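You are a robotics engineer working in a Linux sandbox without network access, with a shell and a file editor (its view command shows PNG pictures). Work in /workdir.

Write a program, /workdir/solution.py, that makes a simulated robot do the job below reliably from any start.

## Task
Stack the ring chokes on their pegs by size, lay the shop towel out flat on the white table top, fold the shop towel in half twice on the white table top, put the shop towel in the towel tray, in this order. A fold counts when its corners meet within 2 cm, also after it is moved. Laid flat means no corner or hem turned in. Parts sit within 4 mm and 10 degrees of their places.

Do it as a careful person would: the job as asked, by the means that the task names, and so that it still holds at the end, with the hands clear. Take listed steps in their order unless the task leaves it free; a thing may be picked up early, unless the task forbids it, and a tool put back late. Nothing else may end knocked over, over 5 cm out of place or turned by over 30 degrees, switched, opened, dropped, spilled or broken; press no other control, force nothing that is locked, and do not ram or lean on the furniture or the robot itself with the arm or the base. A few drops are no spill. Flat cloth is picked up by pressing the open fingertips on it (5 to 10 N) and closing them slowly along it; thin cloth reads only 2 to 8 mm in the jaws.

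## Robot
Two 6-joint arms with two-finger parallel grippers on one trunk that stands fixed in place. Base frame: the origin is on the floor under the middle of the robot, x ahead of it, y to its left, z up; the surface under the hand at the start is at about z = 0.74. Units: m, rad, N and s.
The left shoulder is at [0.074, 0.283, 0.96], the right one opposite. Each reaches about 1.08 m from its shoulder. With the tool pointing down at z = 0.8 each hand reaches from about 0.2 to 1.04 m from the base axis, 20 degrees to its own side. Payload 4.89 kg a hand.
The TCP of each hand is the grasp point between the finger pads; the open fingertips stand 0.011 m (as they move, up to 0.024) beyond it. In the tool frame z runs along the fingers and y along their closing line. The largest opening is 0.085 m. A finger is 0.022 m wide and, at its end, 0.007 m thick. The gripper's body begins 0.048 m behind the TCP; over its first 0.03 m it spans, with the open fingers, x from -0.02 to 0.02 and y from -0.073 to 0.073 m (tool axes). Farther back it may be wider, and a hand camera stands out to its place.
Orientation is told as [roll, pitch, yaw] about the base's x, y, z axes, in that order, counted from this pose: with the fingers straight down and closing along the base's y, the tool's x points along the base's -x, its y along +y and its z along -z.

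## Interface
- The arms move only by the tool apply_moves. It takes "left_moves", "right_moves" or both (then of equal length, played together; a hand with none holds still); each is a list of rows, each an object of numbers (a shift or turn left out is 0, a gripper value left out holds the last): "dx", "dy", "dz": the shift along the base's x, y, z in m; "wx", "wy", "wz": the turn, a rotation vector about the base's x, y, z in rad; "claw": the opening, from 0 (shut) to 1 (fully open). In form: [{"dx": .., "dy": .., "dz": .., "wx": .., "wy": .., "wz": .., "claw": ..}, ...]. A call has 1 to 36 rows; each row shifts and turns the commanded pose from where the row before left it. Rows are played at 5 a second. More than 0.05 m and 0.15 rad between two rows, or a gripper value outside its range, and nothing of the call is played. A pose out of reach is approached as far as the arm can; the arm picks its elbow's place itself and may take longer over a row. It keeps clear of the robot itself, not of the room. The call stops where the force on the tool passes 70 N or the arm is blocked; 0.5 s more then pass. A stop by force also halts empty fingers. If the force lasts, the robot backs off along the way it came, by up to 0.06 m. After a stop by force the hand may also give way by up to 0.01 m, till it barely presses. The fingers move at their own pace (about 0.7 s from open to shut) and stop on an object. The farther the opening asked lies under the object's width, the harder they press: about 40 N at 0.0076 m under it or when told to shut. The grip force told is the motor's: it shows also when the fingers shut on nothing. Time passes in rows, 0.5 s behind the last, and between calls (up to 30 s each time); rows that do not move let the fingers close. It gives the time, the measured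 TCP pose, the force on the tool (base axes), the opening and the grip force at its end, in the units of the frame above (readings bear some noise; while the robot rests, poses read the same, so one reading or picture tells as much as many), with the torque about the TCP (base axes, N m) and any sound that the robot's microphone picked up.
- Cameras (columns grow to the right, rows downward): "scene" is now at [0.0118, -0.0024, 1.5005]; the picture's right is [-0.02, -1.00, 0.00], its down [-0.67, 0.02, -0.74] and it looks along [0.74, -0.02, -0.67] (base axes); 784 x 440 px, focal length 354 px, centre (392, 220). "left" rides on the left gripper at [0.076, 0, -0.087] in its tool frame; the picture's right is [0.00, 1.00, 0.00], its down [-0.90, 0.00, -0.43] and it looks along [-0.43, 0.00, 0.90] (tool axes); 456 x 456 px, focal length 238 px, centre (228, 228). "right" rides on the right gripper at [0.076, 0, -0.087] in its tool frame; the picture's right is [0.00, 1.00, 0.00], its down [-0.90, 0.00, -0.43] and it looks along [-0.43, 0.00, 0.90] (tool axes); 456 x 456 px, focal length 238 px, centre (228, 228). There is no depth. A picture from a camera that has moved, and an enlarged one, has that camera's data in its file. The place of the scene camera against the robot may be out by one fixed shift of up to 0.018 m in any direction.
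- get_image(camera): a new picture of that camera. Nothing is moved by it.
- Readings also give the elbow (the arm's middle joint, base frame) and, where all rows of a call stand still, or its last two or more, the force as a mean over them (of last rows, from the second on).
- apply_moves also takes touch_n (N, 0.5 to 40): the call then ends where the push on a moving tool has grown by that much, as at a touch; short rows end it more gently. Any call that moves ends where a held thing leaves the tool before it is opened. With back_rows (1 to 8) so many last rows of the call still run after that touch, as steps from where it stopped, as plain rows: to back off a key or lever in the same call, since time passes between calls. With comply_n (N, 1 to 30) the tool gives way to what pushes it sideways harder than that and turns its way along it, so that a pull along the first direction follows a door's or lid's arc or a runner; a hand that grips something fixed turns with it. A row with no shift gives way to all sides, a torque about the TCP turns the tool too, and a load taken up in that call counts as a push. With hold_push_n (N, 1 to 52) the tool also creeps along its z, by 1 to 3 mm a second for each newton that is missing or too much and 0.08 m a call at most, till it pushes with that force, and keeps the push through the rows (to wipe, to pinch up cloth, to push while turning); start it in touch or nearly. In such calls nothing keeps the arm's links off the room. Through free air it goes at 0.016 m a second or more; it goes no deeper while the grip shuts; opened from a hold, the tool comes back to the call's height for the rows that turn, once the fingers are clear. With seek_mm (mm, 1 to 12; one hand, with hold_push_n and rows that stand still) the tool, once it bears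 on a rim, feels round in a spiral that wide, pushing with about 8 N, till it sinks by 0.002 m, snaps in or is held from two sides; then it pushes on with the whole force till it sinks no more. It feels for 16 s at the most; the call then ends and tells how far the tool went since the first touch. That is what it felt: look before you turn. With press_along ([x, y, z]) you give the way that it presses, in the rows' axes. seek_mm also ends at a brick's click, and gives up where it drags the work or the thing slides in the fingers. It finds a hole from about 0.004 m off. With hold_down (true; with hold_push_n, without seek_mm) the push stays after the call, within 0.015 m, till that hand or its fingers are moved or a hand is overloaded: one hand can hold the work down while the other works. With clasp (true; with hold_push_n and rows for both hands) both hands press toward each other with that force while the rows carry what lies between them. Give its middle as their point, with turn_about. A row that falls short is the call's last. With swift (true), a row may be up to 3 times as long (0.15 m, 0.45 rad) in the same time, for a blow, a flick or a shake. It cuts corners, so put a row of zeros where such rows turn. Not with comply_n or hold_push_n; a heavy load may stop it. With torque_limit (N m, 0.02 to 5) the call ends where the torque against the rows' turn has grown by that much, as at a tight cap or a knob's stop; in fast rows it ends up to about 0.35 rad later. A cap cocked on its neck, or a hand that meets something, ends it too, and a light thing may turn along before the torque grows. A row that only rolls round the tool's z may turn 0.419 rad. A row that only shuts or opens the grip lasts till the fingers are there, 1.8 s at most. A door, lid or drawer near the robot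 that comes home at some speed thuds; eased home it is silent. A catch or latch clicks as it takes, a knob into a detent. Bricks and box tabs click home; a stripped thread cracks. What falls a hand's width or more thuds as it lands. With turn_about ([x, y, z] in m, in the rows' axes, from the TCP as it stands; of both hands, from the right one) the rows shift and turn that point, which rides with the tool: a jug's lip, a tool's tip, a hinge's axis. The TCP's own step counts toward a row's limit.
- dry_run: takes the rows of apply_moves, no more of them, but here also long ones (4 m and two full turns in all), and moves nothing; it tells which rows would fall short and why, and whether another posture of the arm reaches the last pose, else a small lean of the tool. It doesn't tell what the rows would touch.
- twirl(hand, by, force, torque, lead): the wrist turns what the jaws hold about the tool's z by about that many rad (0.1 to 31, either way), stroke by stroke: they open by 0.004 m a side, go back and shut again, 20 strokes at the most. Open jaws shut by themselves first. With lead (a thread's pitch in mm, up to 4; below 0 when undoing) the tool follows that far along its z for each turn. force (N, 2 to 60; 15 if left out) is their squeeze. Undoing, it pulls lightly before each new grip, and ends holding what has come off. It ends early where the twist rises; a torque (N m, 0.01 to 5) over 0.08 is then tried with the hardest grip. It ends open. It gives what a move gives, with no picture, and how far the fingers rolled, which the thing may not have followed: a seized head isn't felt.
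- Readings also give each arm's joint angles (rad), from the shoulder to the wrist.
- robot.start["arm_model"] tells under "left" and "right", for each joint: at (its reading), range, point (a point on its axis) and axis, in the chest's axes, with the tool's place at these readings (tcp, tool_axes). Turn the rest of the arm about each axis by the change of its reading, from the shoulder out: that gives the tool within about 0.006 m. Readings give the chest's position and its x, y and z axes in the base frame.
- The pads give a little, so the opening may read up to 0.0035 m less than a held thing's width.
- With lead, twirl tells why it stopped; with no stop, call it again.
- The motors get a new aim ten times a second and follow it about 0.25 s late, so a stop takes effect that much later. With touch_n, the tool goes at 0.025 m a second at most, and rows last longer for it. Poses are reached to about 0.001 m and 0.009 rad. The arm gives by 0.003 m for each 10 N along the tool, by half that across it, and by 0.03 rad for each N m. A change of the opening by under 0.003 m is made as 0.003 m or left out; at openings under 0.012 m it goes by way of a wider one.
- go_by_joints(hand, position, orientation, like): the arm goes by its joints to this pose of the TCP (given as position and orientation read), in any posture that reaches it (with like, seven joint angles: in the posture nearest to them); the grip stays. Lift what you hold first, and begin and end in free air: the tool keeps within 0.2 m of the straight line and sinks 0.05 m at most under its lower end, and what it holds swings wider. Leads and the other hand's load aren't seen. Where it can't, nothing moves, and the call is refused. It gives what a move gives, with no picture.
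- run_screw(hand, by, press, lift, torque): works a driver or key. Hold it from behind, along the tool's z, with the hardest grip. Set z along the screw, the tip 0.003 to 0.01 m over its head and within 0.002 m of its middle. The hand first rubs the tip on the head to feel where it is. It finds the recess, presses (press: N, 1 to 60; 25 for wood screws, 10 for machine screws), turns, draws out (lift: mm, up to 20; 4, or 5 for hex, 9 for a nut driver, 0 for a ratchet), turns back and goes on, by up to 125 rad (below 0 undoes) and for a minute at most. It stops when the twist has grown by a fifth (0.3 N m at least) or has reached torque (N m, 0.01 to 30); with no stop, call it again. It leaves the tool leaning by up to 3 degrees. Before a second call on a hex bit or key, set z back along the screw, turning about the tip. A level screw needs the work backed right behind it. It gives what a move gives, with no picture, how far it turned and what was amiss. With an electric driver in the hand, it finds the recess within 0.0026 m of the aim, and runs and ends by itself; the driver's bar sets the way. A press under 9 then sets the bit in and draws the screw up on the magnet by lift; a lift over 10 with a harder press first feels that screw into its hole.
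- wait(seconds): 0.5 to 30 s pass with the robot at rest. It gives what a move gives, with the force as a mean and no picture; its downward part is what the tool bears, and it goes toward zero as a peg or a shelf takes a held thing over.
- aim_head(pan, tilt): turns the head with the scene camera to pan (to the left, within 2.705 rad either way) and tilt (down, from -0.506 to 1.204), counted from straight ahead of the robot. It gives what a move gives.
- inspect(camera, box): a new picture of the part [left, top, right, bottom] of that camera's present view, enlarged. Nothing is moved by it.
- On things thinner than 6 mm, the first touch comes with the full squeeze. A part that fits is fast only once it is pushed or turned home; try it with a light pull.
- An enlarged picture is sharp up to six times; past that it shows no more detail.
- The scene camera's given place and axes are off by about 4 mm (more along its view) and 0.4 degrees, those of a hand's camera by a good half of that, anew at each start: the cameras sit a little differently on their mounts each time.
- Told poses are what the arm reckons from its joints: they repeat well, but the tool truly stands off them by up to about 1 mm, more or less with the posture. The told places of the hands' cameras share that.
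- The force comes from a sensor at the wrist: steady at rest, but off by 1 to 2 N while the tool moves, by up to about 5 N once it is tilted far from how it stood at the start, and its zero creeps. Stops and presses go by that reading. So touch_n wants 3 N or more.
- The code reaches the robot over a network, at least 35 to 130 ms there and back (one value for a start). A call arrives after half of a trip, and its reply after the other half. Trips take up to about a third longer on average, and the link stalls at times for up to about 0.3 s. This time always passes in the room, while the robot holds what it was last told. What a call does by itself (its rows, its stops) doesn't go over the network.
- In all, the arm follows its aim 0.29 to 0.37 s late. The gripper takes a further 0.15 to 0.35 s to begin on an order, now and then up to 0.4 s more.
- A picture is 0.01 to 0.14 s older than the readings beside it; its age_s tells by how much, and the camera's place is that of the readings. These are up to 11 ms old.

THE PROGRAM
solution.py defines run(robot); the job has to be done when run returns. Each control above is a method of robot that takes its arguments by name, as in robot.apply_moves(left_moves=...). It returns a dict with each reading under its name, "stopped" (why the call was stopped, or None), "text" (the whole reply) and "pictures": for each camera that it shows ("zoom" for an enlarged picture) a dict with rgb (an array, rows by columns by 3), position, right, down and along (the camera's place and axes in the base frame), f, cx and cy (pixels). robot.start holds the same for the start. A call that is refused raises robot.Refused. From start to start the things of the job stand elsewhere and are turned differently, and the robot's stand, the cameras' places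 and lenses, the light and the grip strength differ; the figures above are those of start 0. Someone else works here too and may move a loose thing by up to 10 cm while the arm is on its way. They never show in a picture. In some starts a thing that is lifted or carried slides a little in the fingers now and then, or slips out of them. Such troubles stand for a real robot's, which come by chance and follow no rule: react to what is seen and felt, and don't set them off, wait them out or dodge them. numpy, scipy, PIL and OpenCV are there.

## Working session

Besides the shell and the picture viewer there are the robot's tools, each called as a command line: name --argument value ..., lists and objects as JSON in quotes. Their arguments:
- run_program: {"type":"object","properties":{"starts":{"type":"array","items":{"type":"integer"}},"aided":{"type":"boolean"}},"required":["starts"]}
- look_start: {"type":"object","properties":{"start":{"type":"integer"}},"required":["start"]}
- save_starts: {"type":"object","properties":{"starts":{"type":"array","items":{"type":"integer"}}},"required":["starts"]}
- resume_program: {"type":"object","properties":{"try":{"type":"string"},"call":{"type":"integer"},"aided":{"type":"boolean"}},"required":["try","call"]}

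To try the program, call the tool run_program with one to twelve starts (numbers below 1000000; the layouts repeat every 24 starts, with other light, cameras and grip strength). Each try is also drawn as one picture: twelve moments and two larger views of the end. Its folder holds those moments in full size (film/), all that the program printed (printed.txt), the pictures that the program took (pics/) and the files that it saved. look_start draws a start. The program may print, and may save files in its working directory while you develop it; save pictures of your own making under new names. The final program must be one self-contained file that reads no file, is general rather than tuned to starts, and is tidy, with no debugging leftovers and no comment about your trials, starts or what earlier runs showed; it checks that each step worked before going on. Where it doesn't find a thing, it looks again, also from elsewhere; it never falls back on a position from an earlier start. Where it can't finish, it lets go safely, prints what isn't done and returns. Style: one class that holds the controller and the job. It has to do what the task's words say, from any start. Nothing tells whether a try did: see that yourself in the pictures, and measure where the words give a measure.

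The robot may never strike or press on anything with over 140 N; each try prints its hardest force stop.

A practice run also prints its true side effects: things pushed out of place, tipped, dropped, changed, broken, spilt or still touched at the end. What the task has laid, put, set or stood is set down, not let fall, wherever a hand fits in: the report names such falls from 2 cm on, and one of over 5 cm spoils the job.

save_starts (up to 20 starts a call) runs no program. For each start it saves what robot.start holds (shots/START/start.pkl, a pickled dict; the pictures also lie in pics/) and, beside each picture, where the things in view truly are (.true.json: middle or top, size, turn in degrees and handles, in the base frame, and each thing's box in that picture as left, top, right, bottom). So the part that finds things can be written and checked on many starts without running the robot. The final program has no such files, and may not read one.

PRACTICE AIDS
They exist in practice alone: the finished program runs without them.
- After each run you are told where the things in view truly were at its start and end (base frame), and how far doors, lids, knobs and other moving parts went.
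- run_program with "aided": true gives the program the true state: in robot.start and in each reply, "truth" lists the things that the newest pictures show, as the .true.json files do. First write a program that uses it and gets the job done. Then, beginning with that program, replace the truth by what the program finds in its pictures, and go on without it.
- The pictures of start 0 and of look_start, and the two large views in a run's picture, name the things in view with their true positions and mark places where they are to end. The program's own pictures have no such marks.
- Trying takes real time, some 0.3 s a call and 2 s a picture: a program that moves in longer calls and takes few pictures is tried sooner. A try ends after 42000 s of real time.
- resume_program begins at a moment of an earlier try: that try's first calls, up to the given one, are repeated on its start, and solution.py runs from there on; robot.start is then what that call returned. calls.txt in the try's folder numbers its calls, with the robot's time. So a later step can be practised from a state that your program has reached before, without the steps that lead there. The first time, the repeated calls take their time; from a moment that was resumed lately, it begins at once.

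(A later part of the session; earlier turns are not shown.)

run_program --starts '[1,5,6,9,12,16,17,18,19,20,21,23]' --aided true

```text
start 1: the program ran to its end; ended at 695 s after 367 calls; force stops 0; side effects: none; picture: runs/035_start1/film.png
truly, at the start (base frame, m): large ring choke middle [0.63, 0.366, 0.749], turned -155.0 degrees; large ring choke middle [0.758, 0.3, 0.749], turned -113.0 degrees; large ring choke middle [0.874, 0.083, 0.749], turned 127.0 degrees; medium ring choke middle [0.66, 0.263, 0.748], turned 169.0 degrees; medium ring choke middle [0.788, 0.036, 0.748], turned -74.0 degrees; medium ring choke middle [0.912, 0.418, 0.748], turned 142.0 degrees; small ring choke middle [0.708, 0.035, 0.746], turned -167.0 degrees; small ring choke middle [0.785, 0.432, 0.746], turned 108.0 degrees; small ring choke middle [0.762, 0.222, 0.746], turned -146.0 degrees; shop towel middle [0.813, -0.123, 0.747], its own corners [[0.66, 0.015, 0.741], [0.637, -0.218, 0.741], [0.959, -0.277, 0.741], [0.988, -0.056, 0.741]], 45% lying open; white table top top [0.89, -0.13, 0.74], turned -90.0 degrees; towel tray top [0.795, -0.535, 0.744], turned -90.0 degrees
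truly, at the end (base frame, m): large ring choke middle [0.92, 0.309, 0.802], turned -156.0 degrees; large ring choke middle [0.921, 0.309, 0.784], turned -113.0 degrees; large ring choke middle [0.92, 0.309, 0.767], turned 126.0 degrees; medium ring choke middle [0.919, 0.239, 0.797], turned 162.0 degrees; medium ring choke middle [0.92, 0.239, 0.781], turned -75.0 degrees; medium ring choke middle [0.92, 0.239, 0.766], turned 142.0 degrees; small ring choke middle [0.921, 0.179, 0.789], turned -164.0 degrees; small ring choke middle [0.92, 0.178, 0.764], turned 108.0 degrees; small ring choke middle [0.921, 0.179, 0.777], turned -145.0 degrees; shop towel middle [0.798, -0.536, 0.748], its own corners [[0.709, -0.656, 0.746], [0.718, -0.649, 0.745], [0.716, -0.645, 0.751], [0.715, -0.644, 0.749]], 27% lying open; white table top top [0.89, -0.13, 0.74], turned -90.0 degrees; towel tray top [0.797, -0.536, 0.744], turned -90.0 degrees; towel tray middle [0.797, -0.536, 0.757], turned -90.0 degrees
The job is done.

start 5: the program ran to its end; ended at 754 s after 368 calls; force stops 0; side effects: none; picture: runs/035_start5/film.png
truly, at the start (base frame, m): large ring choke middle [0.659, 0.383, 0.749], turned -88.0 degrees; large ring choke middle [0.747, 0.268, 0.749], turned -85.0 degrees; large ring choke middle [0.819, 0.127, 0.749], turned -131.0 degrees; medium ring choke middle [0.65, 0.274, 0.748], turned -107.0 degrees; medium ring choke middle [0.723, 0.09, 0.748], turned 102.0 degrees; medium ring choke middle [0.829, 0.376, 0.748], turned 36.0 degrees; small ring choke middle [0.647, 0.165, 0.746], turned 93.0 degrees; small ring choke middle [0.753, 0.394, 0.746], turned 5.0 degrees; small ring choke middle [0.844, 0.305, 0.746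], turned -35.0 degrees; shop towel middle [0.848, -0.108, 0.747], its own corners [[0.674, 0.0, 0.741], [0.693, -0.236, 0.741], [1.019, -0.232, 0.743], [1.008, -0.011, 0.741]], 45% lying open; white table top top [0.89, -0.13, 0.74], turned -90.0 degrees; towel tray top [0.795, -0.535, 0.744], turned -90.0 degrees
truly, at the end (base frame, m): large ring choke middle [0.919, 0.309, 0.802], turned -92.0 degrees; large ring choke middle [0.919, 0.309, 0.784], turned -92.0 degrees; large ring choke middle [0.919, 0.309, 0.767], turned -128.0 degrees; medium ring choke middle [0.92, 0.239, 0.797], turned -107.0 degrees; medium ring choke middle [0.919, 0.239, 0.781], turned 100.0 degrees; medium ring choke middle [0.919, 0.239, 0.766], turned 34.0 degrees; small ring choke middle [0.919, 0.178, 0.789], turned 90.0 degrees; small ring choke middle [0.919, 0.179, 0.777], turned 4.0 degrees; small ring choke middle [0.92, 0.18, 0.764], turned 54.0 degrees; shop towel middle [0.794, -0.535, 0.748], its own corners [[0.707, -0.653, 0.746], [0.717, -0.648, 0.745], [0.713, -0.646, 0.751], [0.712, -0.645, 0.749]], 27% lying open; white table top top [0.89, -0.13, 0.74], turned -90.0 degrees; towel tray top [0.798, -0.535, 0.744], turned -90.0 degrees; towel tray middle [0.798, -0.535, 0.757], turned -90.0 degrees
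The job is done.

start 6: the program ran to its end; ended at 674 s after 357 calls; force stops 0; side effects: none; picture: runs/035_start6/film.png
truly, at the start (base frame, m): large ring choke middle [0.653, 0.364, 0.749], turned 96.0 degrees; large ring choke middle [0.754, 0.308, 0.749], turned 64.0 degrees; large ring choke middle [0.9, 0.084, 0.749], turned -156.0 degrees; medium ring choke middle [0.655, 0.26, 0.748], turned -96.0 degrees; medium ring choke middle [0.749, 0.108, 0.748], turned -80.0 degrees; medium ring choke middle [0.883, 0.42, 0.748], turned 32.0 degrees; small ring choke middle [0.685, 0.093, 0.746], turned -154.0 degrees; small ring choke middle [0.724, 0.41, 0.746], turned 85.0 degrees; small ring choke middle [0.803, 0.183, 0.746], turned -65.0 degrees; shop towel middle [0.85, -0.111, 0.746], its own corners [[0.681, 0.006, 0.741], [0.689, -0.232, 0.741], [1.016, -0.24, 0.741], [1.014, -0.023, 0.741]], 45% lying open; white table top top [0.89, -0.13, 0.74], turned -90.0 degrees; towel tray top [0.795, -0.535, 0.744], turned -90.0 degrees
truly, at the end (base frame, m): large ring choke middle [0.92, 0.309, 0.802], turned 90.0 degrees; large ring choke middle [0.921, 0.31, 0.784], turned 54.0 degrees; large ring choke middle [0.919, 0.309, 0.767], turned -154.0 degrees; medium ring choke middle [0.92, 0.239, 0.797], turned -90.0 degrees; medium ring choke middle [0.919, 0.239, 0.781], turned -57.0 degrees; medium ring choke middle [0.921, 0.239, 0.766], turned 53.0 degrees; small ring choke middle [0.919, 0.178, 0.789], turned -155.0 degrees; small ring choke middle [0.92, 0.178, 0.764], turned -64.0 degrees; shop towel middle [0.796, -0.537, 0.748], its own corners [[0.706, -0.656, 0.745], [0.717, -0.651, 0.745], [0.715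, -0.645, 0.752], [0.717, -0.645, 0.75]], 27% lying open; white table top top [0.89, -0.13, 0.74], turned -90.0 degrees; towel tray top [0.796, -0.537, 0.744], turned -90.0 degrees; towel tray middle [0.796, -0.537, 0.757], turned -90.0 degrees
The job is done.

start 9: the program ran to its end; ended at 714 s after 364 calls; force stops 0; side effects: none; picture: runs/035_start9/film.png
truly, at the start (base frame, m): large ring choke middle [0.674, 0.416, 0.749], turned -27.0 degrees; large ring choke middle [0.78, 0.309, 0.749], turned 155.0 degrees; large ring choke middle [0.864, 0.106, 0.749], turned -104.0 degrees; medium ring choke middle [0.7, 0.319, 0.748], turned -95.0 degrees; medium ring choke middle [0.779, 0.178, 0.748], turned -88.0 degrees; medium ring choke middle [0.944, 0.416, 0.748], turned -73.0 degrees; small ring choke middle [0.665, 0.049, 0.746], turned 4.0 degrees; small ring choke middle [0.771, 0.377, 0.746], turned -180.0 degrees; small ring choke middle [0.856, 0.253, 0.746], turned -158.0 degrees; shop towel middle [0.821, -0.153, 0.746], its own corners [[0.628, -0.082, 0.741], [0.694, -0.309, 0.741], [1.013, -0.237, 0.741], [0.958, -0.026, 0.741]], 46% lying open; white table top top [0.89, -0.13, 0.74], turned -90.0 degrees; towel tray top [0.795, -0.535, 0.744], turned -90.0 degrees; towel tray middle [0.795, -0.535, 0.757], turned -90.0 degrees
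truly, at the end (base frame, m): large ring choke middle [0.92, 0.309, 0.802], turned -28.0 degrees; large ring choke middle [0.92, 0.31, 0.784], turned 158.0 degrees; large ring choke middle [0.919, 0.309, 0.767], turned -106.0 degrees; medium ring choke middle [0.92, 0.238, 0.797], turned -91.0 degrees; medium ring choke middle [0.92, 0.239, 0.781], turned -90.0 degrees; medium ring choke middle [0.92, 0.239, 0.766], turned -64.0 degrees; small ring choke middle [0.919, 0.179, 0.777], turned 4.0 degrees; small ring choke middle [0.919, 0.179, 0.764], turned 180.0 degrees; small ring choke middle [0.919, 0.179, 0.789], turned -67.0 degrees; shop towel middle [0.788, -0.535, 0.748], its own corners [[0.701, -0.655, 0.746], [0.71, -0.648, 0.745], [0.709, -0.646, 0.751], [0.711, -0.646, 0.749]], 27% lying open; white table top top [0.89, -0.13, 0.74], turned -90.0 degrees; towel tray top [0.794, -0.537, 0.744], turned -90.0 degrees; towel tray middle [0.794, -0.537, 0.757], turned -90.0 degrees
The job is done.

start 12: the program ran to its end; ended at 672 s after 357 calls; force stops 0; side effects: none; picture: runs/035_start12/film.png
truly, at the start (base frame, m): large ring choke middle [0.652, 0.371, 0.749], turned -78.0 degrees; large ring choke middle [0.735, 0.246, 0.749], turned -69.0 degrees; large ring choke middle [0.784, 0.124, 0.749], turned 151.0 degrees; medium ring choke middle [0.642, 0.234, 0.748], turned -81.0 degrees; medium ring choke middle [0.753, 0.04, 0.748], turned -172.0 degrees; medium ring choke middle [0.816, 0.343, 0.748], turned -74.0 degrees; small ring choke middle [0.653, 0.167, 0.746], turned 36.0 degrees; small ring choke middle [0.737, 0.381, 0.746], turned -95.0 degrees; small ring choke middle [0.82, 0.229, 0.746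], turned -113.0 degrees; shop towel middle [0.825, -0.192, 0.746], its own corners [[0.622, -0.159, 0.741], [0.731, -0.37, 0.741], [1.031, -0.237, 0.741], [0.935, -0.04, 0.741]], 46% lying open; white table top top [0.89, -0.13, 0.74], turned -90.0 degrees; towel tray top [0.795, -0.535, 0.744], turned -90.0 degrees
truly, at the end (base frame, m): large ring choke middle [0.919, 0.309, 0.802], turned -78.0 degrees; large ring choke middle [0.921, 0.309, 0.784], turned -70.0 degrees; large ring choke middle [0.92, 0.308, 0.767], turned 150.0 degrees; medium ring choke middle [0.919, 0.239, 0.797], turned -82.0 degrees; medium ring choke middle [0.92, 0.239, 0.781], turned -172.0 degrees; medium ring choke middle [0.919, 0.239, 0.766], turned -75.0 degrees; small ring choke middle [0.919, 0.179, 0.789], turned 36.0 degrees; small ring choke middle [0.919, 0.179, 0.777], turned -89.0 degrees; small ring choke middle [0.92, 0.178, 0.764], turned -113.0 degrees; shop towel middle [0.793, -0.537, 0.748], its own corners [[0.705, -0.657, 0.745], [0.717, -0.653, 0.745], [0.715, -0.648, 0.751], [0.716, -0.648, 0.749]], 27% lying open; white table top top [0.89, -0.13, 0.74], turned -90.0 degrees; towel tray top [0.796, -0.537, 0.744], turned -89.0 degrees; towel tray middle [0.796, -0.537, 0.757], turned -89.0 degrees
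The job is done.

start 16: the program ran to its end; ended at 781 s after 395 calls; force stops 0; side effects: none; picture: runs/035_start16/film.png
truly, at the start (base frame, m): large ring choke middle [0.657, 0.394, 0.749], turned -148.0 degrees; large ring choke middle [0.743, 0.261, 0.749], turned 16.0 degrees; large ring choke middle [0.814, 0.03, 0.749], turned -120.0 degrees; medium ring choke middle [0.642, 0.278, 0.748], turned -96.0 degrees; medium ring choke middle [0.729, 0.13, 0.748], turned -109.0 degrees; medium ring choke middle [0.832, 0.35, 0.748], turned -53.0 degrees; small ring choke middle [0.692, 0.041, 0.746], turned 82.0 degrees; small ring choke middle [0.738, 0.367, 0.746], turned 13.0 degrees; small ring choke middle [0.806, 0.173, 0.746], turned -33.0 degrees; shop towel middle [0.844, -0.107, 0.746], its own corners [[0.65, -0.038, 0.741], [0.718, -0.265, 0.741], [1.038, -0.185, 0.741], [0.98, 0.021, 0.741]], 45% lying open; white table top top [0.89, -0.13, 0.74], turned -90.0 degrees; towel tray top [0.795, -0.535, 0.744], turned -90.0 degrees
truly, at the end (base frame, m): large ring choke middle [0.921, 0.308, 0.802], turned -150.0 degrees; large ring choke middle [0.92, 0.308, 0.784], turned 16.0 degrees; large ring choke middle [0.92, 0.308, 0.767], turned -122.0 degrees; medium ring choke middle [0.921, 0.239, 0.797], turned -96.0 degrees; medium ring choke middle [0.921, 0.239, 0.781], turned -110.0 degrees; medium ring choke middle [0.921, 0.239, 0.766], turned 5.0 degrees; small ring choke middle [0.921, 0.179, 0.789], turned 81.0 degrees; small ring choke middle [0.92, 0.179, 0.777], turned 14.0 degrees; small ring choke middle [0.92, 0.178, 0.764], turned 28.0 degrees; shop towel middle [0.798, -0.545, 0.749],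 its own corners [[0.712, -0.43, 0.75], [0.714, -0.437, 0.748], [0.712, -0.431, 0.746], [0.719, -0.437, 0.745]], 26% lying open; white table top top [0.89, -0.13, 0.74], turned -90.0 degrees; towel tray top [0.797, -0.541, 0.744], turned -90.0 degrees; towel tray middle [0.797, -0.541, 0.757], turned -90.0 degrees
The job is done.

start 17: the program ran to its end; ended at 810 s after 411 calls; force stops 0; side effects: none; picture: runs/035_start17/film.png
truly, at the start (base frame, m): large ring choke middle [0.667, 0.414, 0.749], turned -118.0 degrees; large ring choke middle [0.743, 0.325, 0.749], turned 116.0 degrees; large ring choke middle [0.918, 0.111, 0.749], turned 22.0 degrees; medium ring choke middle [0.641, 0.277, 0.748], turned -89.0 degrees; medium ring choke middle [0.79, 0.149, 0.748], turned -34.0 degrees; medium ring choke middle [0.822, 0.387, 0.748], turned 89.0 degrees; small ring choke middle [0.681, 0.114, 0.746], turned 159.0 degrees; small ring choke middle [0.822, 0.468, 0.746], turned -58.0 degrees; small ring choke middle [0.747, 0.233, 0.746], turned -76.0 degrees; shop towel middle [0.841, -0.034, 0.746], its own corners [[0.659, 0.06, 0.741], [0.696, -0.173, 0.741], [1.022, -0.143, 0.741], [0.993, 0.075, 0.741]], 46% lying open; white table top top [0.89, -0.08, 0.74], turned -90.0 degrees; towel tray top [0.795, -0.485, 0.744], turned -90.0 degrees; towel tray middle [0.795, -0.485, 0.757], turned -90.0 degrees
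truly, at the end (base frame, m): large ring choke middle [0.92, 0.36, 0.802], turned -127.0 degrees; large ring choke middle [0.92, 0.359, 0.784], turned 116.0 degrees; large ring choke middle [0.92, 0.359, 0.767], turned 18.0 degrees; medium ring choke middle [0.919, 0.289, 0.797], turned -91.0 degrees; medium ring choke middle [0.92, 0.289, 0.781], turned -35.0 degrees; medium ring choke middle [0.92, 0.289, 0.766], turned 155.0 degrees; small ring choke middle [0.92, 0.229, 0.789], turned 160.0 degrees; small ring choke middle [0.919, 0.229, 0.764], turned -20.0 degrees; small ring choke middle [0.919, 0.229, 0.777], turned -78.0 degrees; shop towel middle [0.797, -0.495, 0.749], its own corners [[0.711, -0.38, 0.75], [0.711, -0.389, 0.748], [0.708, -0.383, 0.747], [0.715, -0.388, 0.745]], 25% lying open; white table top top [0.89, -0.08, 0.74], turned -90.0 degrees; towel tray top [0.797, -0.489, 0.744], turned -90.0 degrees; towel tray middle [0.797, -0.489, 0.757], turned -90.0 degrees
The job is done.

start 18: the program ran to its end; ended at 738 s after 387 calls; force stops 0; side effects: none; picture: runs/035_start18/film.png
truly, at the start (base frame, m): large ring choke middle [0.746, 0.45, 0.749], turned -136.0 degrees; large ring choke middle [0.657, 0.201, 0.749], turned 10.0 degrees; large ring choke middle [0.842, 0.153, 0.749], turned 131.0 degrees; medium ring choke middle [0.642, 0.297, 0.748], turned -137.0 degrees; medium ring choke middle [0.824, 0.065, 0.748], turned 116.0 degrees; medium ring choke middle [0.733, 0.228, 0.748], turned -178.0 degrees; small ring choke middle [0.651, 0.132, 0.746], turned -169.0 degrees; small ring choke middle [0.721, 0.297, 0.746], turned -65.0 degrees; small ring choke middle [0.83, 0.306, 0.746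], turned -179.0 degrees; shop towel middle [0.862, -0.11, 0.746], its own corners [[0.669, -0.04, 0.741], [0.735, -0.266, 0.741], [1.055, -0.192, 0.741], [0.998, 0.017, 0.741]], 46% lying open; white table top top [0.89, -0.13, 0.74], turned -90.0 degrees; towel tray top [0.795, -0.535, 0.744], turned -90.0 degrees; towel tray middle [0.795, -0.535, 0.757], turned -90.0 degrees
truly, at the end (base frame, m): large ring choke middle [0.921, 0.309, 0.784], turned -137.0 degrees; large ring choke middle [0.921, 0.309, 0.802], turned 9.0 degrees; large ring choke middle [0.921, 0.308, 0.767], turned -161.0 degrees; medium ring choke middle [0.92, 0.239, 0.797], turned -138.0 degrees; medium ring choke middle [0.92, 0.239, 0.766], turned 116.0 degrees; medium ring choke middle [0.92, 0.239, 0.781], turned -180.0 degrees; small ring choke middle [0.92, 0.179, 0.789], turned -170.0 degrees; small ring choke middle [0.92, 0.18, 0.777], turned -66.0 degrees; small ring choke middle [0.92, 0.178, 0.764], turned -121.0 degrees; shop towel middle [0.792, -0.54, 0.748], its own corners [[0.709, -0.425, 0.749], [0.709, -0.433, 0.748], [0.701, -0.429, 0.747], [0.708, -0.434, 0.745]], 27% lying open; white table top top [0.89, -0.13, 0.74], turned -90.0 degrees; towel tray top [0.792, -0.537, 0.744], turned -90.0 degrees; towel tray middle [0.792, -0.537, 0.757], turned -90.0 degrees
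The job is done.

start 19: the program ran to its end; ended at 709 s after 384 calls; force stops 0; side effects: none; picture: runs/035_start19/film.png
truly, at the start (base frame, m): large ring choke middle [0.643, 0.408, 0.749], turned 143.0 degrees; large ring choke middle [0.727, 0.248, 0.749], turned -80.0 degrees; large ring choke middle [0.916, 0.09, 0.749], turned 24.0 degrees; medium ring choke middle [0.652, 0.248, 0.748], turned -95.0 degrees; medium ring choke middle [0.781, 0.105, 0.748], turned -111.0 degrees; medium ring choke middle [0.815, 0.391, 0.748], turned 139.0 degrees; small ring choke middle [0.665, 0.023, 0.746], turned -103.0 degrees; small ring choke middle [0.703, 0.33, 0.746], turned 133.0 degrees; small ring choke middle [0.807, 0.227, 0.746], turned 139.0 degrees; shop towel middle [0.826, -0.113, 0.746], its own corners [[0.626, -0.067, 0.741], [0.718, -0.283, 0.741], [1.028, -0.172, 0.741], [0.947, 0.03, 0.741]], 45% lying open; white table top top [0.89, -0.13, 0.74], turned -90.0 degrees; towel tray top [0.795, -0.535, 0.744], turned -90.0 degrees
truly, at the end (base frame, m): large ring choke middle [0.92, 0.308, 0.802], turned 142.0 degrees; large ring choke middle [0.92, 0.308, 0.784], turned -40.0 degrees; large ring choke middle [0.92, 0.309, 0.767], turned 25.0 degrees; medium ring choke middle [0.92, 0.239, 0.797], turned -94.0 degrees; medium ring choke middle [0.921, 0.24, 0.781], turned -111.0 degrees; medium ring choke middle [0.92, 0.239, 0.766], turned 133.0 degrees; small ring choke middle [0.919, 0.178, 0.789], turned -97.0 degrees; small ring choke middle [0.92, 0.178, 0.777], turned 132.0 degrees; small ring choke middle [0.919, 0.179, 0.764], turned 139.0 degrees; shop towel middle [0.793, -0.537, 0.748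], its own corners [[0.71, -0.417, 0.748], [0.712, -0.425, 0.747], [0.708, -0.428, 0.747], [0.713, -0.431, 0.745]], 26% lying open; white table top top [0.89, -0.13, 0.74], turned -90.0 degrees; towel tray top [0.798, -0.537, 0.744], turned -90.0 degrees; towel tray middle [0.798, -0.537, 0.757], turned -90.0 degrees
The job is done.

start 20: the program ran to its end; ended at 779 s after 414 calls; force stops 0; side effects: none; picture: runs/035_start20/film.png
truly, at the start (base frame, m): large ring choke middle [0.715, 0.406, 0.749], turned -78.0 degrees; large ring choke middle [0.748, 0.195, 0.749], turned -94.0 degrees; large ring choke middle [0.857, 0.019, 0.749], turned -167.0 degrees; medium ring choke middle [0.664, 0.282, 0.748], turned -132.0 degrees; medium ring choke middle [0.76, 0.095, 0.748], turned 117.0 degrees; medium ring choke middle [0.823, 0.281, 0.748], turned -76.0 degrees; small ring choke middle [0.637, 0.116, 0.746], turned -120.0 degrees; small ring choke middle [0.808, 0.374, 0.746], turned -45.0 degrees; small ring choke middle [0.855, 0.105, 0.746], turned -167.0 degrees; shop towel middle [0.873, -0.108, 0.746], its own corners [[0.689, -0.019, 0.741], [0.731, -0.25, 0.741], [1.058, -0.207, 0.741], [1.021, 0.005, 0.741]], 45% lying open; white table top top [0.89, -0.13, 0.74], turned -90.0 degrees; towel tray top [0.795, -0.535, 0.744], turned -90.0 degrees; towel tray middle [0.795, -0.535, 0.757], turned -90.0 degrees
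truly, at the end (base frame, m): large ring choke middle [0.919, 0.308, 0.802], turned -79.0 degrees; large ring choke middle [0.92, 0.308, 0.784], turned -92.0 degrees; large ring choke middle [0.92, 0.309, 0.767], turned -167.0 degrees; medium ring choke middle [0.92, 0.239, 0.797], turned -132.0 degrees; medium ring choke middle [0.92, 0.238, 0.781], turned 118.0 degrees; medium ring choke middle [0.92, 0.238, 0.766], turned -38.0 degrees; small ring choke middle [0.919, 0.179, 0.789], turned -102.0 degrees; small ring choke middle [0.92, 0.18, 0.777], turned -54.0 degrees; small ring choke middle [0.92, 0.18, 0.764], turned -158.0 degrees; shop towel middle [0.794, -0.54, 0.748], its own corners [[0.712, -0.423, 0.749], [0.711, -0.434, 0.748], [0.702, -0.431, 0.747], [0.707, -0.437, 0.745]], 26% lying open; white table top top [0.89, -0.13, 0.74], turned -90.0 degrees; towel tray top [0.795, -0.538, 0.744], turned -90.0 degrees; towel tray middle [0.795, -0.538, 0.757], turned -90.0 degrees
The job is done.

start 21: the program ran to its end; ended at 822 s after 396 calls; force stops 0; side effects: none; picture: runs/035_start21/film.png
truly, at the start (base frame, m): large ring choke middle [0.655, 0.394, 0.749], turned -17.0 degrees; large ring choke middle [0.785, 0.306, 0.749], turned 104.0 degrees; large ring choke middle [0.858, 0.124, 0.749], turned -56.0 degrees; medium ring choke middle [0.654, 0.277, 0.748], turned 40.0 degrees; medium ring choke middle [0.747, 0.089, 0.748], turned -98.0 degrees; medium ring choke middle [0.927, 0.392, 0.748], turned -138.0 degrees; small ring choke middle [0.636, 0.125, 0.746], turned 151.0 degrees; small ring choke middle [0.738, 0.373, 0.746], turned 175.0 degrees; small ring choke middle [0.697, 0.199,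 0.746], turned 131.0 degrees; shop towel middle [0.799, -0.091, 0.746], its own corners [[0.613, -0.003, 0.741], [0.662, -0.239, 0.741], [0.983, -0.192, 0.741], [0.946, 0.024, 0.741]], 46% lying open; white table top top [0.89, -0.13, 0.74], turned -90.0 degrees; towel tray top [0.795, -0.535, 0.744], turned -90.0 degrees
truly, at the end (base frame, m): large ring choke middle [0.919, 0.309, 0.802], turned -18.0 degrees; large ring choke middle [0.919, 0.309, 0.784], turned 104.0 degrees; large ring choke middle [0.919, 0.309, 0.767], turned -53.0 degrees; medium ring choke middle [0.921, 0.239, 0.797], turned 40.0 degrees; medium ring choke middle [0.921, 0.239, 0.781], turned -98.0 degrees; medium ring choke middle [0.921, 0.239, 0.766], turned -108.0 degrees; small ring choke middle [0.919, 0.178, 0.789], turned 152.0 degrees; small ring choke middle [0.919, 0.179, 0.764], turned 175.0 degrees; small ring choke middle [0.919, 0.179, 0.777], turned 126.0 degrees; shop towel middle [0.796, -0.541, 0.748], its own corners [[0.713, -0.427, 0.749], [0.712, -0.434, 0.748], [0.704, -0.431, 0.746], [0.709, -0.438, 0.745]], 26% lying open; white table top top [0.89, -0.13, 0.74], turned -90.0 degrees; towel tray top [0.794, -0.537, 0.744], turned -91.0 degrees; towel tray middle [0.794, -0.537, 0.757], turned -91.0 degrees
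The job is done.

start 23: the program ran to its end; ended at 839 s after 423 calls; force stops 0; side effects: none; picture: runs/035_start23/film.png
truly, at the start (base frame, m): large ring choke middle [0.703, 0.489, 0.749], turned -166.0 degrees; large ring choke middle [0.723, 0.301, 0.749], turned -103.0 degrees; large ring choke middle [0.897, 0.106, 0.749], turned -62.0 degrees; medium ring choke middle [0.647, 0.312, 0.748], turned 90.0 degrees; medium ring choke middle [0.781, 0.112, 0.748], turned -71.0 degrees; medium ring choke middle [0.863, 0.433, 0.748], turned -146.0 degrees; small ring choke middle [0.703, 0.138, 0.746], turned 145.0 degrees; small ring choke middle [0.789, 0.416, 0.746], turned -131.0 degrees; small ring choke middle [0.798, 0.318, 0.746], turned 24.0 degrees; shop towel middle [0.806, -0.041, 0.747], its own corners [[0.603, -0.006, 0.741], [0.714, -0.22, 0.741], [1.012, -0.089, 0.742], [0.928, 0.098, 0.758]], 46% lying open; white table top top [0.89, -0.08, 0.74], turned -90.0 degrees; towel tray top [0.795, -0.485, 0.744], turned -90.0 degrees
truly, at the end (base frame, m): large ring choke middle [0.921, 0.359, 0.784], turned -162.0 degrees; large ring choke middle [0.92, 0.359, 0.767], turned -134.0 degrees; large ring choke middle [0.919, 0.359, 0.802], turned -56.0 degrees; medium ring choke middle [0.92, 0.289, 0.797], turned 89.0 degrees; medium ring choke middle [0.92, 0.289, 0.781], turned -73.0 degrees; medium ring choke middle [0.919, 0.289, 0.766], turned -147.0 degrees; small ring choke middle [0.92, 0.229, 0.789], turned 144.0 degrees; small ring choke middle [0.92, 0.23, 0.764], turned -127.0 degrees; small ring choke middle [0.919, 0.229, 0.777], turned 18.0 degrees; shop towel middle [0.796, -0.492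, 0.748], its own corners [[0.707, -0.37, 0.747], [0.714, -0.383, 0.745], [0.717, -0.38, 0.749], [0.713, -0.385, 0.748]], 26% lying open; white table top top [0.89, -0.08, 0.74], turned -90.0 degrees; towel tray top [0.796, -0.488, 0.744], turned -89.0 degrees; towel tray middle [0.796, -0.488, 0.757], turned -89.0 degrees
The job is done.
```

```bash
cd /workdir; python3 dev/g1.py 035 | cut -c1-230; grep -H "to go" runs/035_start*/log.txt | cut -c1-60; (cd dev; python3 g6.py 035); grep -c "take t" runs/035_start*/log.txt | tr '\n' ' '; grep -H -E "LOST|blocked|seek|free|  !" runs/035_start*/log.txt | cut -c1-220; cat dev/g5.py
```

```text
035   1 g24 z0 [ 3. -7.] hem [572. 571.] bite [20.8 13. ] [20.2 12.4] w [2.1, 1.7] tip-far [-34. -19.] land-tip [35. 27.] err [1. 7.] -8.5 seenfar [1. 5.]
035   5 g25 z0 [ 4. -8.] hem [571. 567.] bite [20.8 17.2] [21.2 15.5] w [2.1, 1.7] tip-far [-37. -23.] land-tip [38. 28.] err [1. 5.] -9.0 seenfar [-1.  1.]
035   6 g25 z0 [ 3. -8.] hem [567. 566.] bite [21.6 17.2] [21.8 18.4] w [2.0, 2.0] tip-far [-36. -21.] land-tip [36. 28.] err [0. 7.] -10.0 seenfar [-1.  1.]
035   9 g32 z0 [ 3. -8.] hem [568. 567.] bite [19.4 17.2] [18.  15.3] w [1.7, 1.7] tip-far [-27. -16.] land-tip [25. 24.] err [-2.  8.] -8.0 seenfar [-1.  2.]
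035  12 g43 z0 [ 4. -8.] hem [571. 568.] bite [20.  15.8] [20.9 15.5] w [1.6, 1.6] tip-far [-33. -21.] land-tip [35. 26.] err [2. 5.] -11.5 seenfar [-1.  1.]
035  16 g40 z0 [-9. -8.] hem [568. 567.] bite [15.8 18. ] [16.6 17.3] w [1.5, 1.5] tip-far [-15. -29.] land-tip [23. 23.] err [ 8. -6.] 6.5 seenfar [1. 2.]
035  17 g22 z0 [-9. -8.] hem [565. 566.] bite [16.6 17.2] [16.2 16.3] w [2.0, 2.0] tip-far [-18. -32.] land-tip [25. 22.] err [  7. -10.] 5.5 seenfar [-1. -2.]
035  18 g22 z0 [-8. -8.] hem [567. 569.] bite [16.4 16.4] [15.7 15.3] w [2.1, 2.1] tip-far [-15. -29.] land-tip [24. 21.] err [ 8. -8.] 6.0 seenfar [-1. -3.]
035  19 g40 z0 [-10.  -8.] hem [566. 568.] bite [17.8 17.8] [17.5 17.1] w [1.4, 1.4] tip-far [-20. -34.] land-tip [26. 25.] err [ 6. -9.] 6.0 seenfar [-1. -3.]
035  20 g22 z0 [-10.  -8.] hem [566. 567.] bite [15.8 16.4] [16.6 17.3] w [2.0, 2.0] tip-far [-13. -30.] land-tip [23. 21.] err [10. -9.] 4.5 seenfar [-2. -3.]
035  21 g34 z0 [-9. -9.] hem [566. 566.] bite [17.2 17.2] [16.6 18.1] w [1.6, 1.6] tip-far [-15. -30.] land-tip [25. 24.] err [ 9. -6.] 5.5 seenfar [ 0. -2.]
035  23 g40 z0 [ -7. -11.] hem [567. 569.] bite [17.2 19.4] [18.  18.4] w [1.7, 1.7] tip-far [-11. -26.] land-tip [26. 22.] err [15. -4.] 5.5 seenfar [3. 4.]
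runs/035_start1/log.txt:  to go [17. 13.] open 0.52 maxgap 3
runs/035_start12/log.txt:  to go [14.  12.5] open 0.52 maxga
runs/035_start16/log.txt:  to go [16.5 27.5] open 0.52 maxga
runs/035_start17/log.txt:  to go [15. 25.] open 0.52 maxgap 
runs/035_start18/log.txt:  to go [17.5 30. ] open 0.52 maxga
runs/035_start19/log.txt:  to go [16. 26.] open 0.52 maxgap 
runs/035_start20/log.txt:  to go [18.  33.5] open 0.52 maxga
runs/035_start21/log.txt:  to go [19. 30.] open 0.53 maxgap 
runs/035_start23/log.txt:  to go [11.5 29. ] open 0.53 maxga
runs/035_start5/log.txt:  to go [11.   8.5] open 0.52 maxgap
runs/035_start6/log.txt:  to go [19.5 14.5] open 0.53 maxgap
runs/035_start9/log.txt:  to go [25.  17.5] open 0.54 maxgap
035   1 (0, 0)  0 7.9 tipdx -1.0 err [-1.  -6.5] rel [[3, -2], [3, -3], [0, 0], [8, 8]] maxgap 12 maxgap 13
035   5 (0, 0)  0 7.9 tipdx -3.0 err [ 1.  -3.5] rel [[6, 0], [5, -1], [0, 0], [9, 6]] maxgap 11 maxgap 11
035   6 (0, 0)  0 7.3 tipdx 1.0 err [-1.5 -8. ] rel [[4, -4], [3, -5], [0, 0], [10, 7]] maxgap 14 maxgap 16
035   9 (0, 0)  0 8.1 tipdx 1.0 err [-0.5 -6. ] rel [[5, -1], [3, -3], [0, 0], [9, 8]] maxgap 13 maxgap 13
035  12 (0, 0)  0 7.8 tipdx -2.0 err [-1.5 -5.5] rel [[5, -3], [3, -3], [0, 0], [11, 5]] maxgap 12 maxgap 14
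035  16 (0, 1)  1 -9.4 tipdx 19.0 err [ 6.  -1.5] rel [[9, -2], [10, -9], [0, 0], [7, -8]] maxgap 13 maxgap 10
035  17 (0, 1)  1 -8.8 tipdx 23.0 err [ 3.5 -0.5] rel [[7, -8], [6, 0], [0, 0], [6, -7]] maxgap 11 maxgap 9
035  18 (0, 1)  1 -9.1 tipdx 28.0 err [-2.  -1.5] rel [[1, -9], [0, -2], [0, 0], [5, -8]] maxgap 9 maxgap 9
035  19 (0, 1)  1 -7.6 tipdx 27.0 err [ 0.5 -7.5] rel [[4, -14], [1, -7], [0, 0], [4, -6]] maxgap 15 maxgap 14
035  20 (0, 1)  1 -9.1 tipdx 29.0 err [-2.5 -3. ] rel [[0, -4], [0, -12], [0, 0], [5, -10]] maxgap 12 maxgap 15
035  21 (0, 1)  1 -9.0 tipdx 23.0 err [-2.5 -3.5] rel [[1, -11], [0, -5], [0, 0], [6, -9]] maxgap 11 maxgap 12
035  23 (0, 2)  1 7.3 tipdx 12.0 err [0.  6.5] rel [[3, -2], [5, 1], [0, 0], [8, -14]] maxgap 16 maxgap 16
runs/035_start1/log.txt:5 runs/035_start12/log.txt:5 runs/035_start16/log.txt:6 runs/035_start17/log.txt:6 runs/035_start18/log.txt:6 runs/035_start19/log.txt:6 runs/035_start20/log.txt:6 runs/035_start21/log.txt:6 runs/035_start23/log.txt:6 runs/035_start5/log.txt:5 runs/035_start6/log.txt:5 runs/035_start9/log.txt:5 runs/035_start1/log.txt:  seek t: 238.8 stopped in row 2 (left hand): it sank and bears again, or is held from two sides; the commanded pose is now the measured one -0.002203982967660223
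runs/035_start1/log.txt:free [0.7094 0.0352]
runs/035_start12/log.txt:  seek t: 101.4 stopped in row 2 (left hand): it sank and bears again, or is held from two sides; the commanded pose is now the measured one -9.616342316631776e-05
runs/035_start12/log.txt:  seek t: 193.7 stopped in row 2 (left hand): it sank and bears again, or is held from two sides; the commanded pose is now the measured one -0.00039999999999995595
runs/035_start16/log.txt:  seek t: 110.0 stopped in row 2 (left hand): it sank and bears again, or is held from two sides; the commanded pose is now the measured one -0.000300000000000078
runs/035_start16/log.txt:  seek t: 200.0 stopped in row 2 (left hand): it sank and bears again, or is held from two sides; the commanded pose is now the measured one -0.0006000702182012985
runs/035_start17/log.txt:  seek t: 110.5 stopped in row 2 (left hand): it sank and bears again, or is held from two sides; the commanded pose is now the measured one -0.0011006299705098588
runs/035_start17/log.txt:  seek t: 150.8 stopped in row 2 (left hand): it sank and bears again, or is held from two sides; the commanded pose is now the measured one 2.2142599628294235e-06
runs/035_start17/log.txt:   ! 96 stopped in row 6 (left hand): the held thing left the tool; the commanded pose is now the measured one
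runs/035_start17/log.txt:  LOST
runs/035_start17/log.txt:   ! 160 stopped in row 4 (left hand): the held thing left the tool; the commanded pose is now the measured one
runs/035_start17/log.txt:  LOST
runs/035_start17/log.txt:  seek t: 345.6 stopped in row 2 (left hand): it sank and bears again, or is held from two sides; the commanded pose is now the measured one -0.0012992333647580123
runs/035_start20/log.txt:  seek t: 121.7 stopped in row 2 (left hand): it sank and bears again, or is held from two sides; the commanded pose is now the measured one -0.0006997733881841661
runs/035_start20/log.txt:  seek t: 155.4 stopped in row 2 (left hand): it sank and bears again, or is held from two sides; the commanded pose is now the measured one -0.0011017793519900732
runs/035_start20/log.txt:  seek t: 193.1 stopped in row 2 (left hand): it sank and bears again, or is held from two sides; the commanded pose is now the measured one -0.00240006447224983
runs/035_start20/log.txt:   ! 175 stopped in row 4 (left hand): the held thing left the tool; the commanded pose is now the measured one
runs/035_start21/log.txt:  seek t: 119.6 stopped in row 2 (left hand): it sank and bears again, or is held from two sides; the commanded pose is now the measured one -0.000500310249945568
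runs/035_start21/log.txt:  seek t: 166.6 None -0.0012000000000000899
runs/035_start21/log.txt:  seek t: 242.2 stopped in row 2 (left hand): it sank and bears again, or is held from two sides; the commanded pose is now the measured one -0.0003022172604300044
runs/035_start23/log.txt:  seek t: 152.7 stopped in row 2 (left hand): it sank and bears again, or is held from two sides; the commanded pose is now the measured one -0.0004955097434294897
runs/035_start23/log.txt:  seek t: 262.2 stopped in row 2 (left hand): it sank and bears again, or is held from two sides; the commanded pose is now the measured one -0.0006000000000000449
runs/035_start23/log.txt:free [0.8941 0.1067]
runs/035_start23/log.txt:  seek t: 338.0 stopped in row 2 (left hand): it sank and bears again, or is held from two sides; the commanded pose is now the measured one -0.0015001513948100786
runs/035_start5/log.txt:  seek t: 111.7 stopped in row 2 (left hand): it sank and bears again, or is held from two sides; the commanded pose is now the measured one -0.0005995350970504632
runs/035_start5/log.txt:  seek t: 174.7 None -0.0023994796955151276
runs/035_start5/log.txt:  seek t: 242.3 None -0.0028000000000000247
runs/035_start9/log.txt:  seek t: 162.0 stopped in row 2 (left hand): it sank and bears again, or is held from two sides; the commanded pose is now the measured one -0.0017000000000000348
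# side pictures redrawn on upright planes with a 10 mm grid
import sys,pickle,cv2,numpy as np
out,run,tag=sys.argv[1:4]; T=[]
for n in sys.argv[4].split(','):
    try: P=pickle.load(open(f'runs/{run}_start{n}/side_{tag}.pkl','rb'))
    except Exception: continue
    im=np.clip(P['rgb'][...,::-1]*(210/np.percentile(P['rgb'],90)),0,255).astype(np.uint8).copy()
    def pr(p): l=(np.array(p)-P['position'])@P['axes'].T; return tuple(np.round(P['centre']+P['f']*l[:2]/l[2]).astype(int).tolist())
    s=np.r_[P['spot'],.755]; ax=(0,1,0) if tag=='traynear' else (1,0,0)
    a,b=np.array(pr(s)),np.array(pr(s+.02*np.array(ax))); c,d=np.array(pr(s)),np.array(pr(s+(0,0,.02)))
    cv2.line(im,(20,430),(20+int(np.linalg.norm(b-a)),430),(0,255,0),3); cv2.line(im,(20,420),tuple(int(v) for v in (20,420)+(d-c)),(255,255,0),3)
    v=open(f'runs/{run}_start{n}/log.txt').readline().strip()
    cv2.putText(im,v,(4,18),0,.6,(255,0,0),2); T.append(cv2.resize(im,(400,400)))
while len(T)%4: T.append(np.zeros_like(T[0]))
cv2.imwrite(out,np.vstack([np.hstack(T[i:i+4]) for i in range(0,len(T),4)]))
```

```bash
cd /workdir; python3 dev/g5.py dev/v.png 035 fold 1,5,6,9,12,16,17,18,19,20,21,23; python3 dev/g5.py dev/v2.png 035 trayside 1,5,6,9,12,16,17,18,19,20,21,23; grep -n -B6 -A14 "! 175" runs/035_start20/log.txt | cut -c1-200; grep -h -o "'corners': \[\[[^o]*'top_z'" runs/035_start*/log.txt | tail -3
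```

```text
39-  hover [ 0.2 -0.1  0. ] 1.0 m[-0.7 -0.5  0.6] tilt 0
40-  width 0.0435 21.7 [ 0.7 -0.7  0.7]
41-  thread -1.0 [0.1 0.1 0.9] [-0.4  0.8]
42-choke 0 [ 0.637  0.116  0.765  1.571 -0.    -0.   ] 0.098 281.2
43-  hover [ 0.2 -0.2  0. ] 1.0 s[-0.1 -0.2  1.1] tilt 0
44-  width 0.0335 21.2 [ 0.1 -0.2  0.6]
45:   ! 175 stopped in row 4 (left hand): the held thing left the tool; the commanded pose is now the measured one
46-survey [(0, 0.94, '')]
47-choke 0 [0.846 0.173 0.765 0.    0.    0.   ] 0.015 303.0
48-  hover [ 0.6 -0.5  0. ] 1.0 
49-  width 0.0345 21.5 [ 1.  -0.2  0. ]
50-  thread -0.8 [-0.7  0.5  0.8] [ 0.1 -0.1]
51-survey []
52-RINGS t335 n198  413 open 0.45 maxgap 414 [[689,-19,741],[731,-250,741],[1058,-207,741],[1021,5,741]]
53-  felt 0.5897 0.5888 [-1.6  0.8  0.5]
54-  shape [ -98. -124. -116. -124.] 0.462 [8. 0. 1. 2.] 33 open 0.45 true-seen [[-10,-25,0],[-2,-5,0],[-9,9,0],[-13,-12,0]]
55-  ends [ 688.  -17.  725. -226.] open 0.45 maxgap 414 [[689,-19,741],[731,-250,741],[1058,-207,741],[1021,5,741]]
56-  press t360 n211 l:w0.0 [723,-13,742] lean0.01 r:w0.0 [759,-220,742] lean0.00 [4.8, 4.3]
57-  slid t364 n212 l:w0.0 [604,55,742] lean0.01 r:w0.0 [604,-155,742] lean0.01 None
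58-  ends [ 568.   56.  561. -154.] open 0.47 maxgap 417 [[570,54,736],[579,-180,734],[908,-191,741],[911,-37,741]]
59-  take t379 n222 l:w2.7 [588,56,748] lean0.95 r:w2.0 [587,-154,747] lean0.95 open 0.47 maxgap 414 [[573,52,758],[576,-180,756],[908,-191,741],[911,-37,741]]
'corners': [[0.874, -0.094, 0.755], [0.699, -0.1, 0.769], [0.702, -0.331, 0.746], [0.884, -0.323, 0.755]], 'top_z'
'corners': [[0.874, -0.094, 0.755], [0.699, -0.1, 0.769], [0.702, -0.331, 0.746], [0.884, -0.323, 0.755]], 'top_z'
'corners': [[0.874, -0.418, 0.755], [0.699, -0.424, 0.77], [0.701, -0.655, 0.746], [0.883, -0.647, 0.754]], 'top_z'
```

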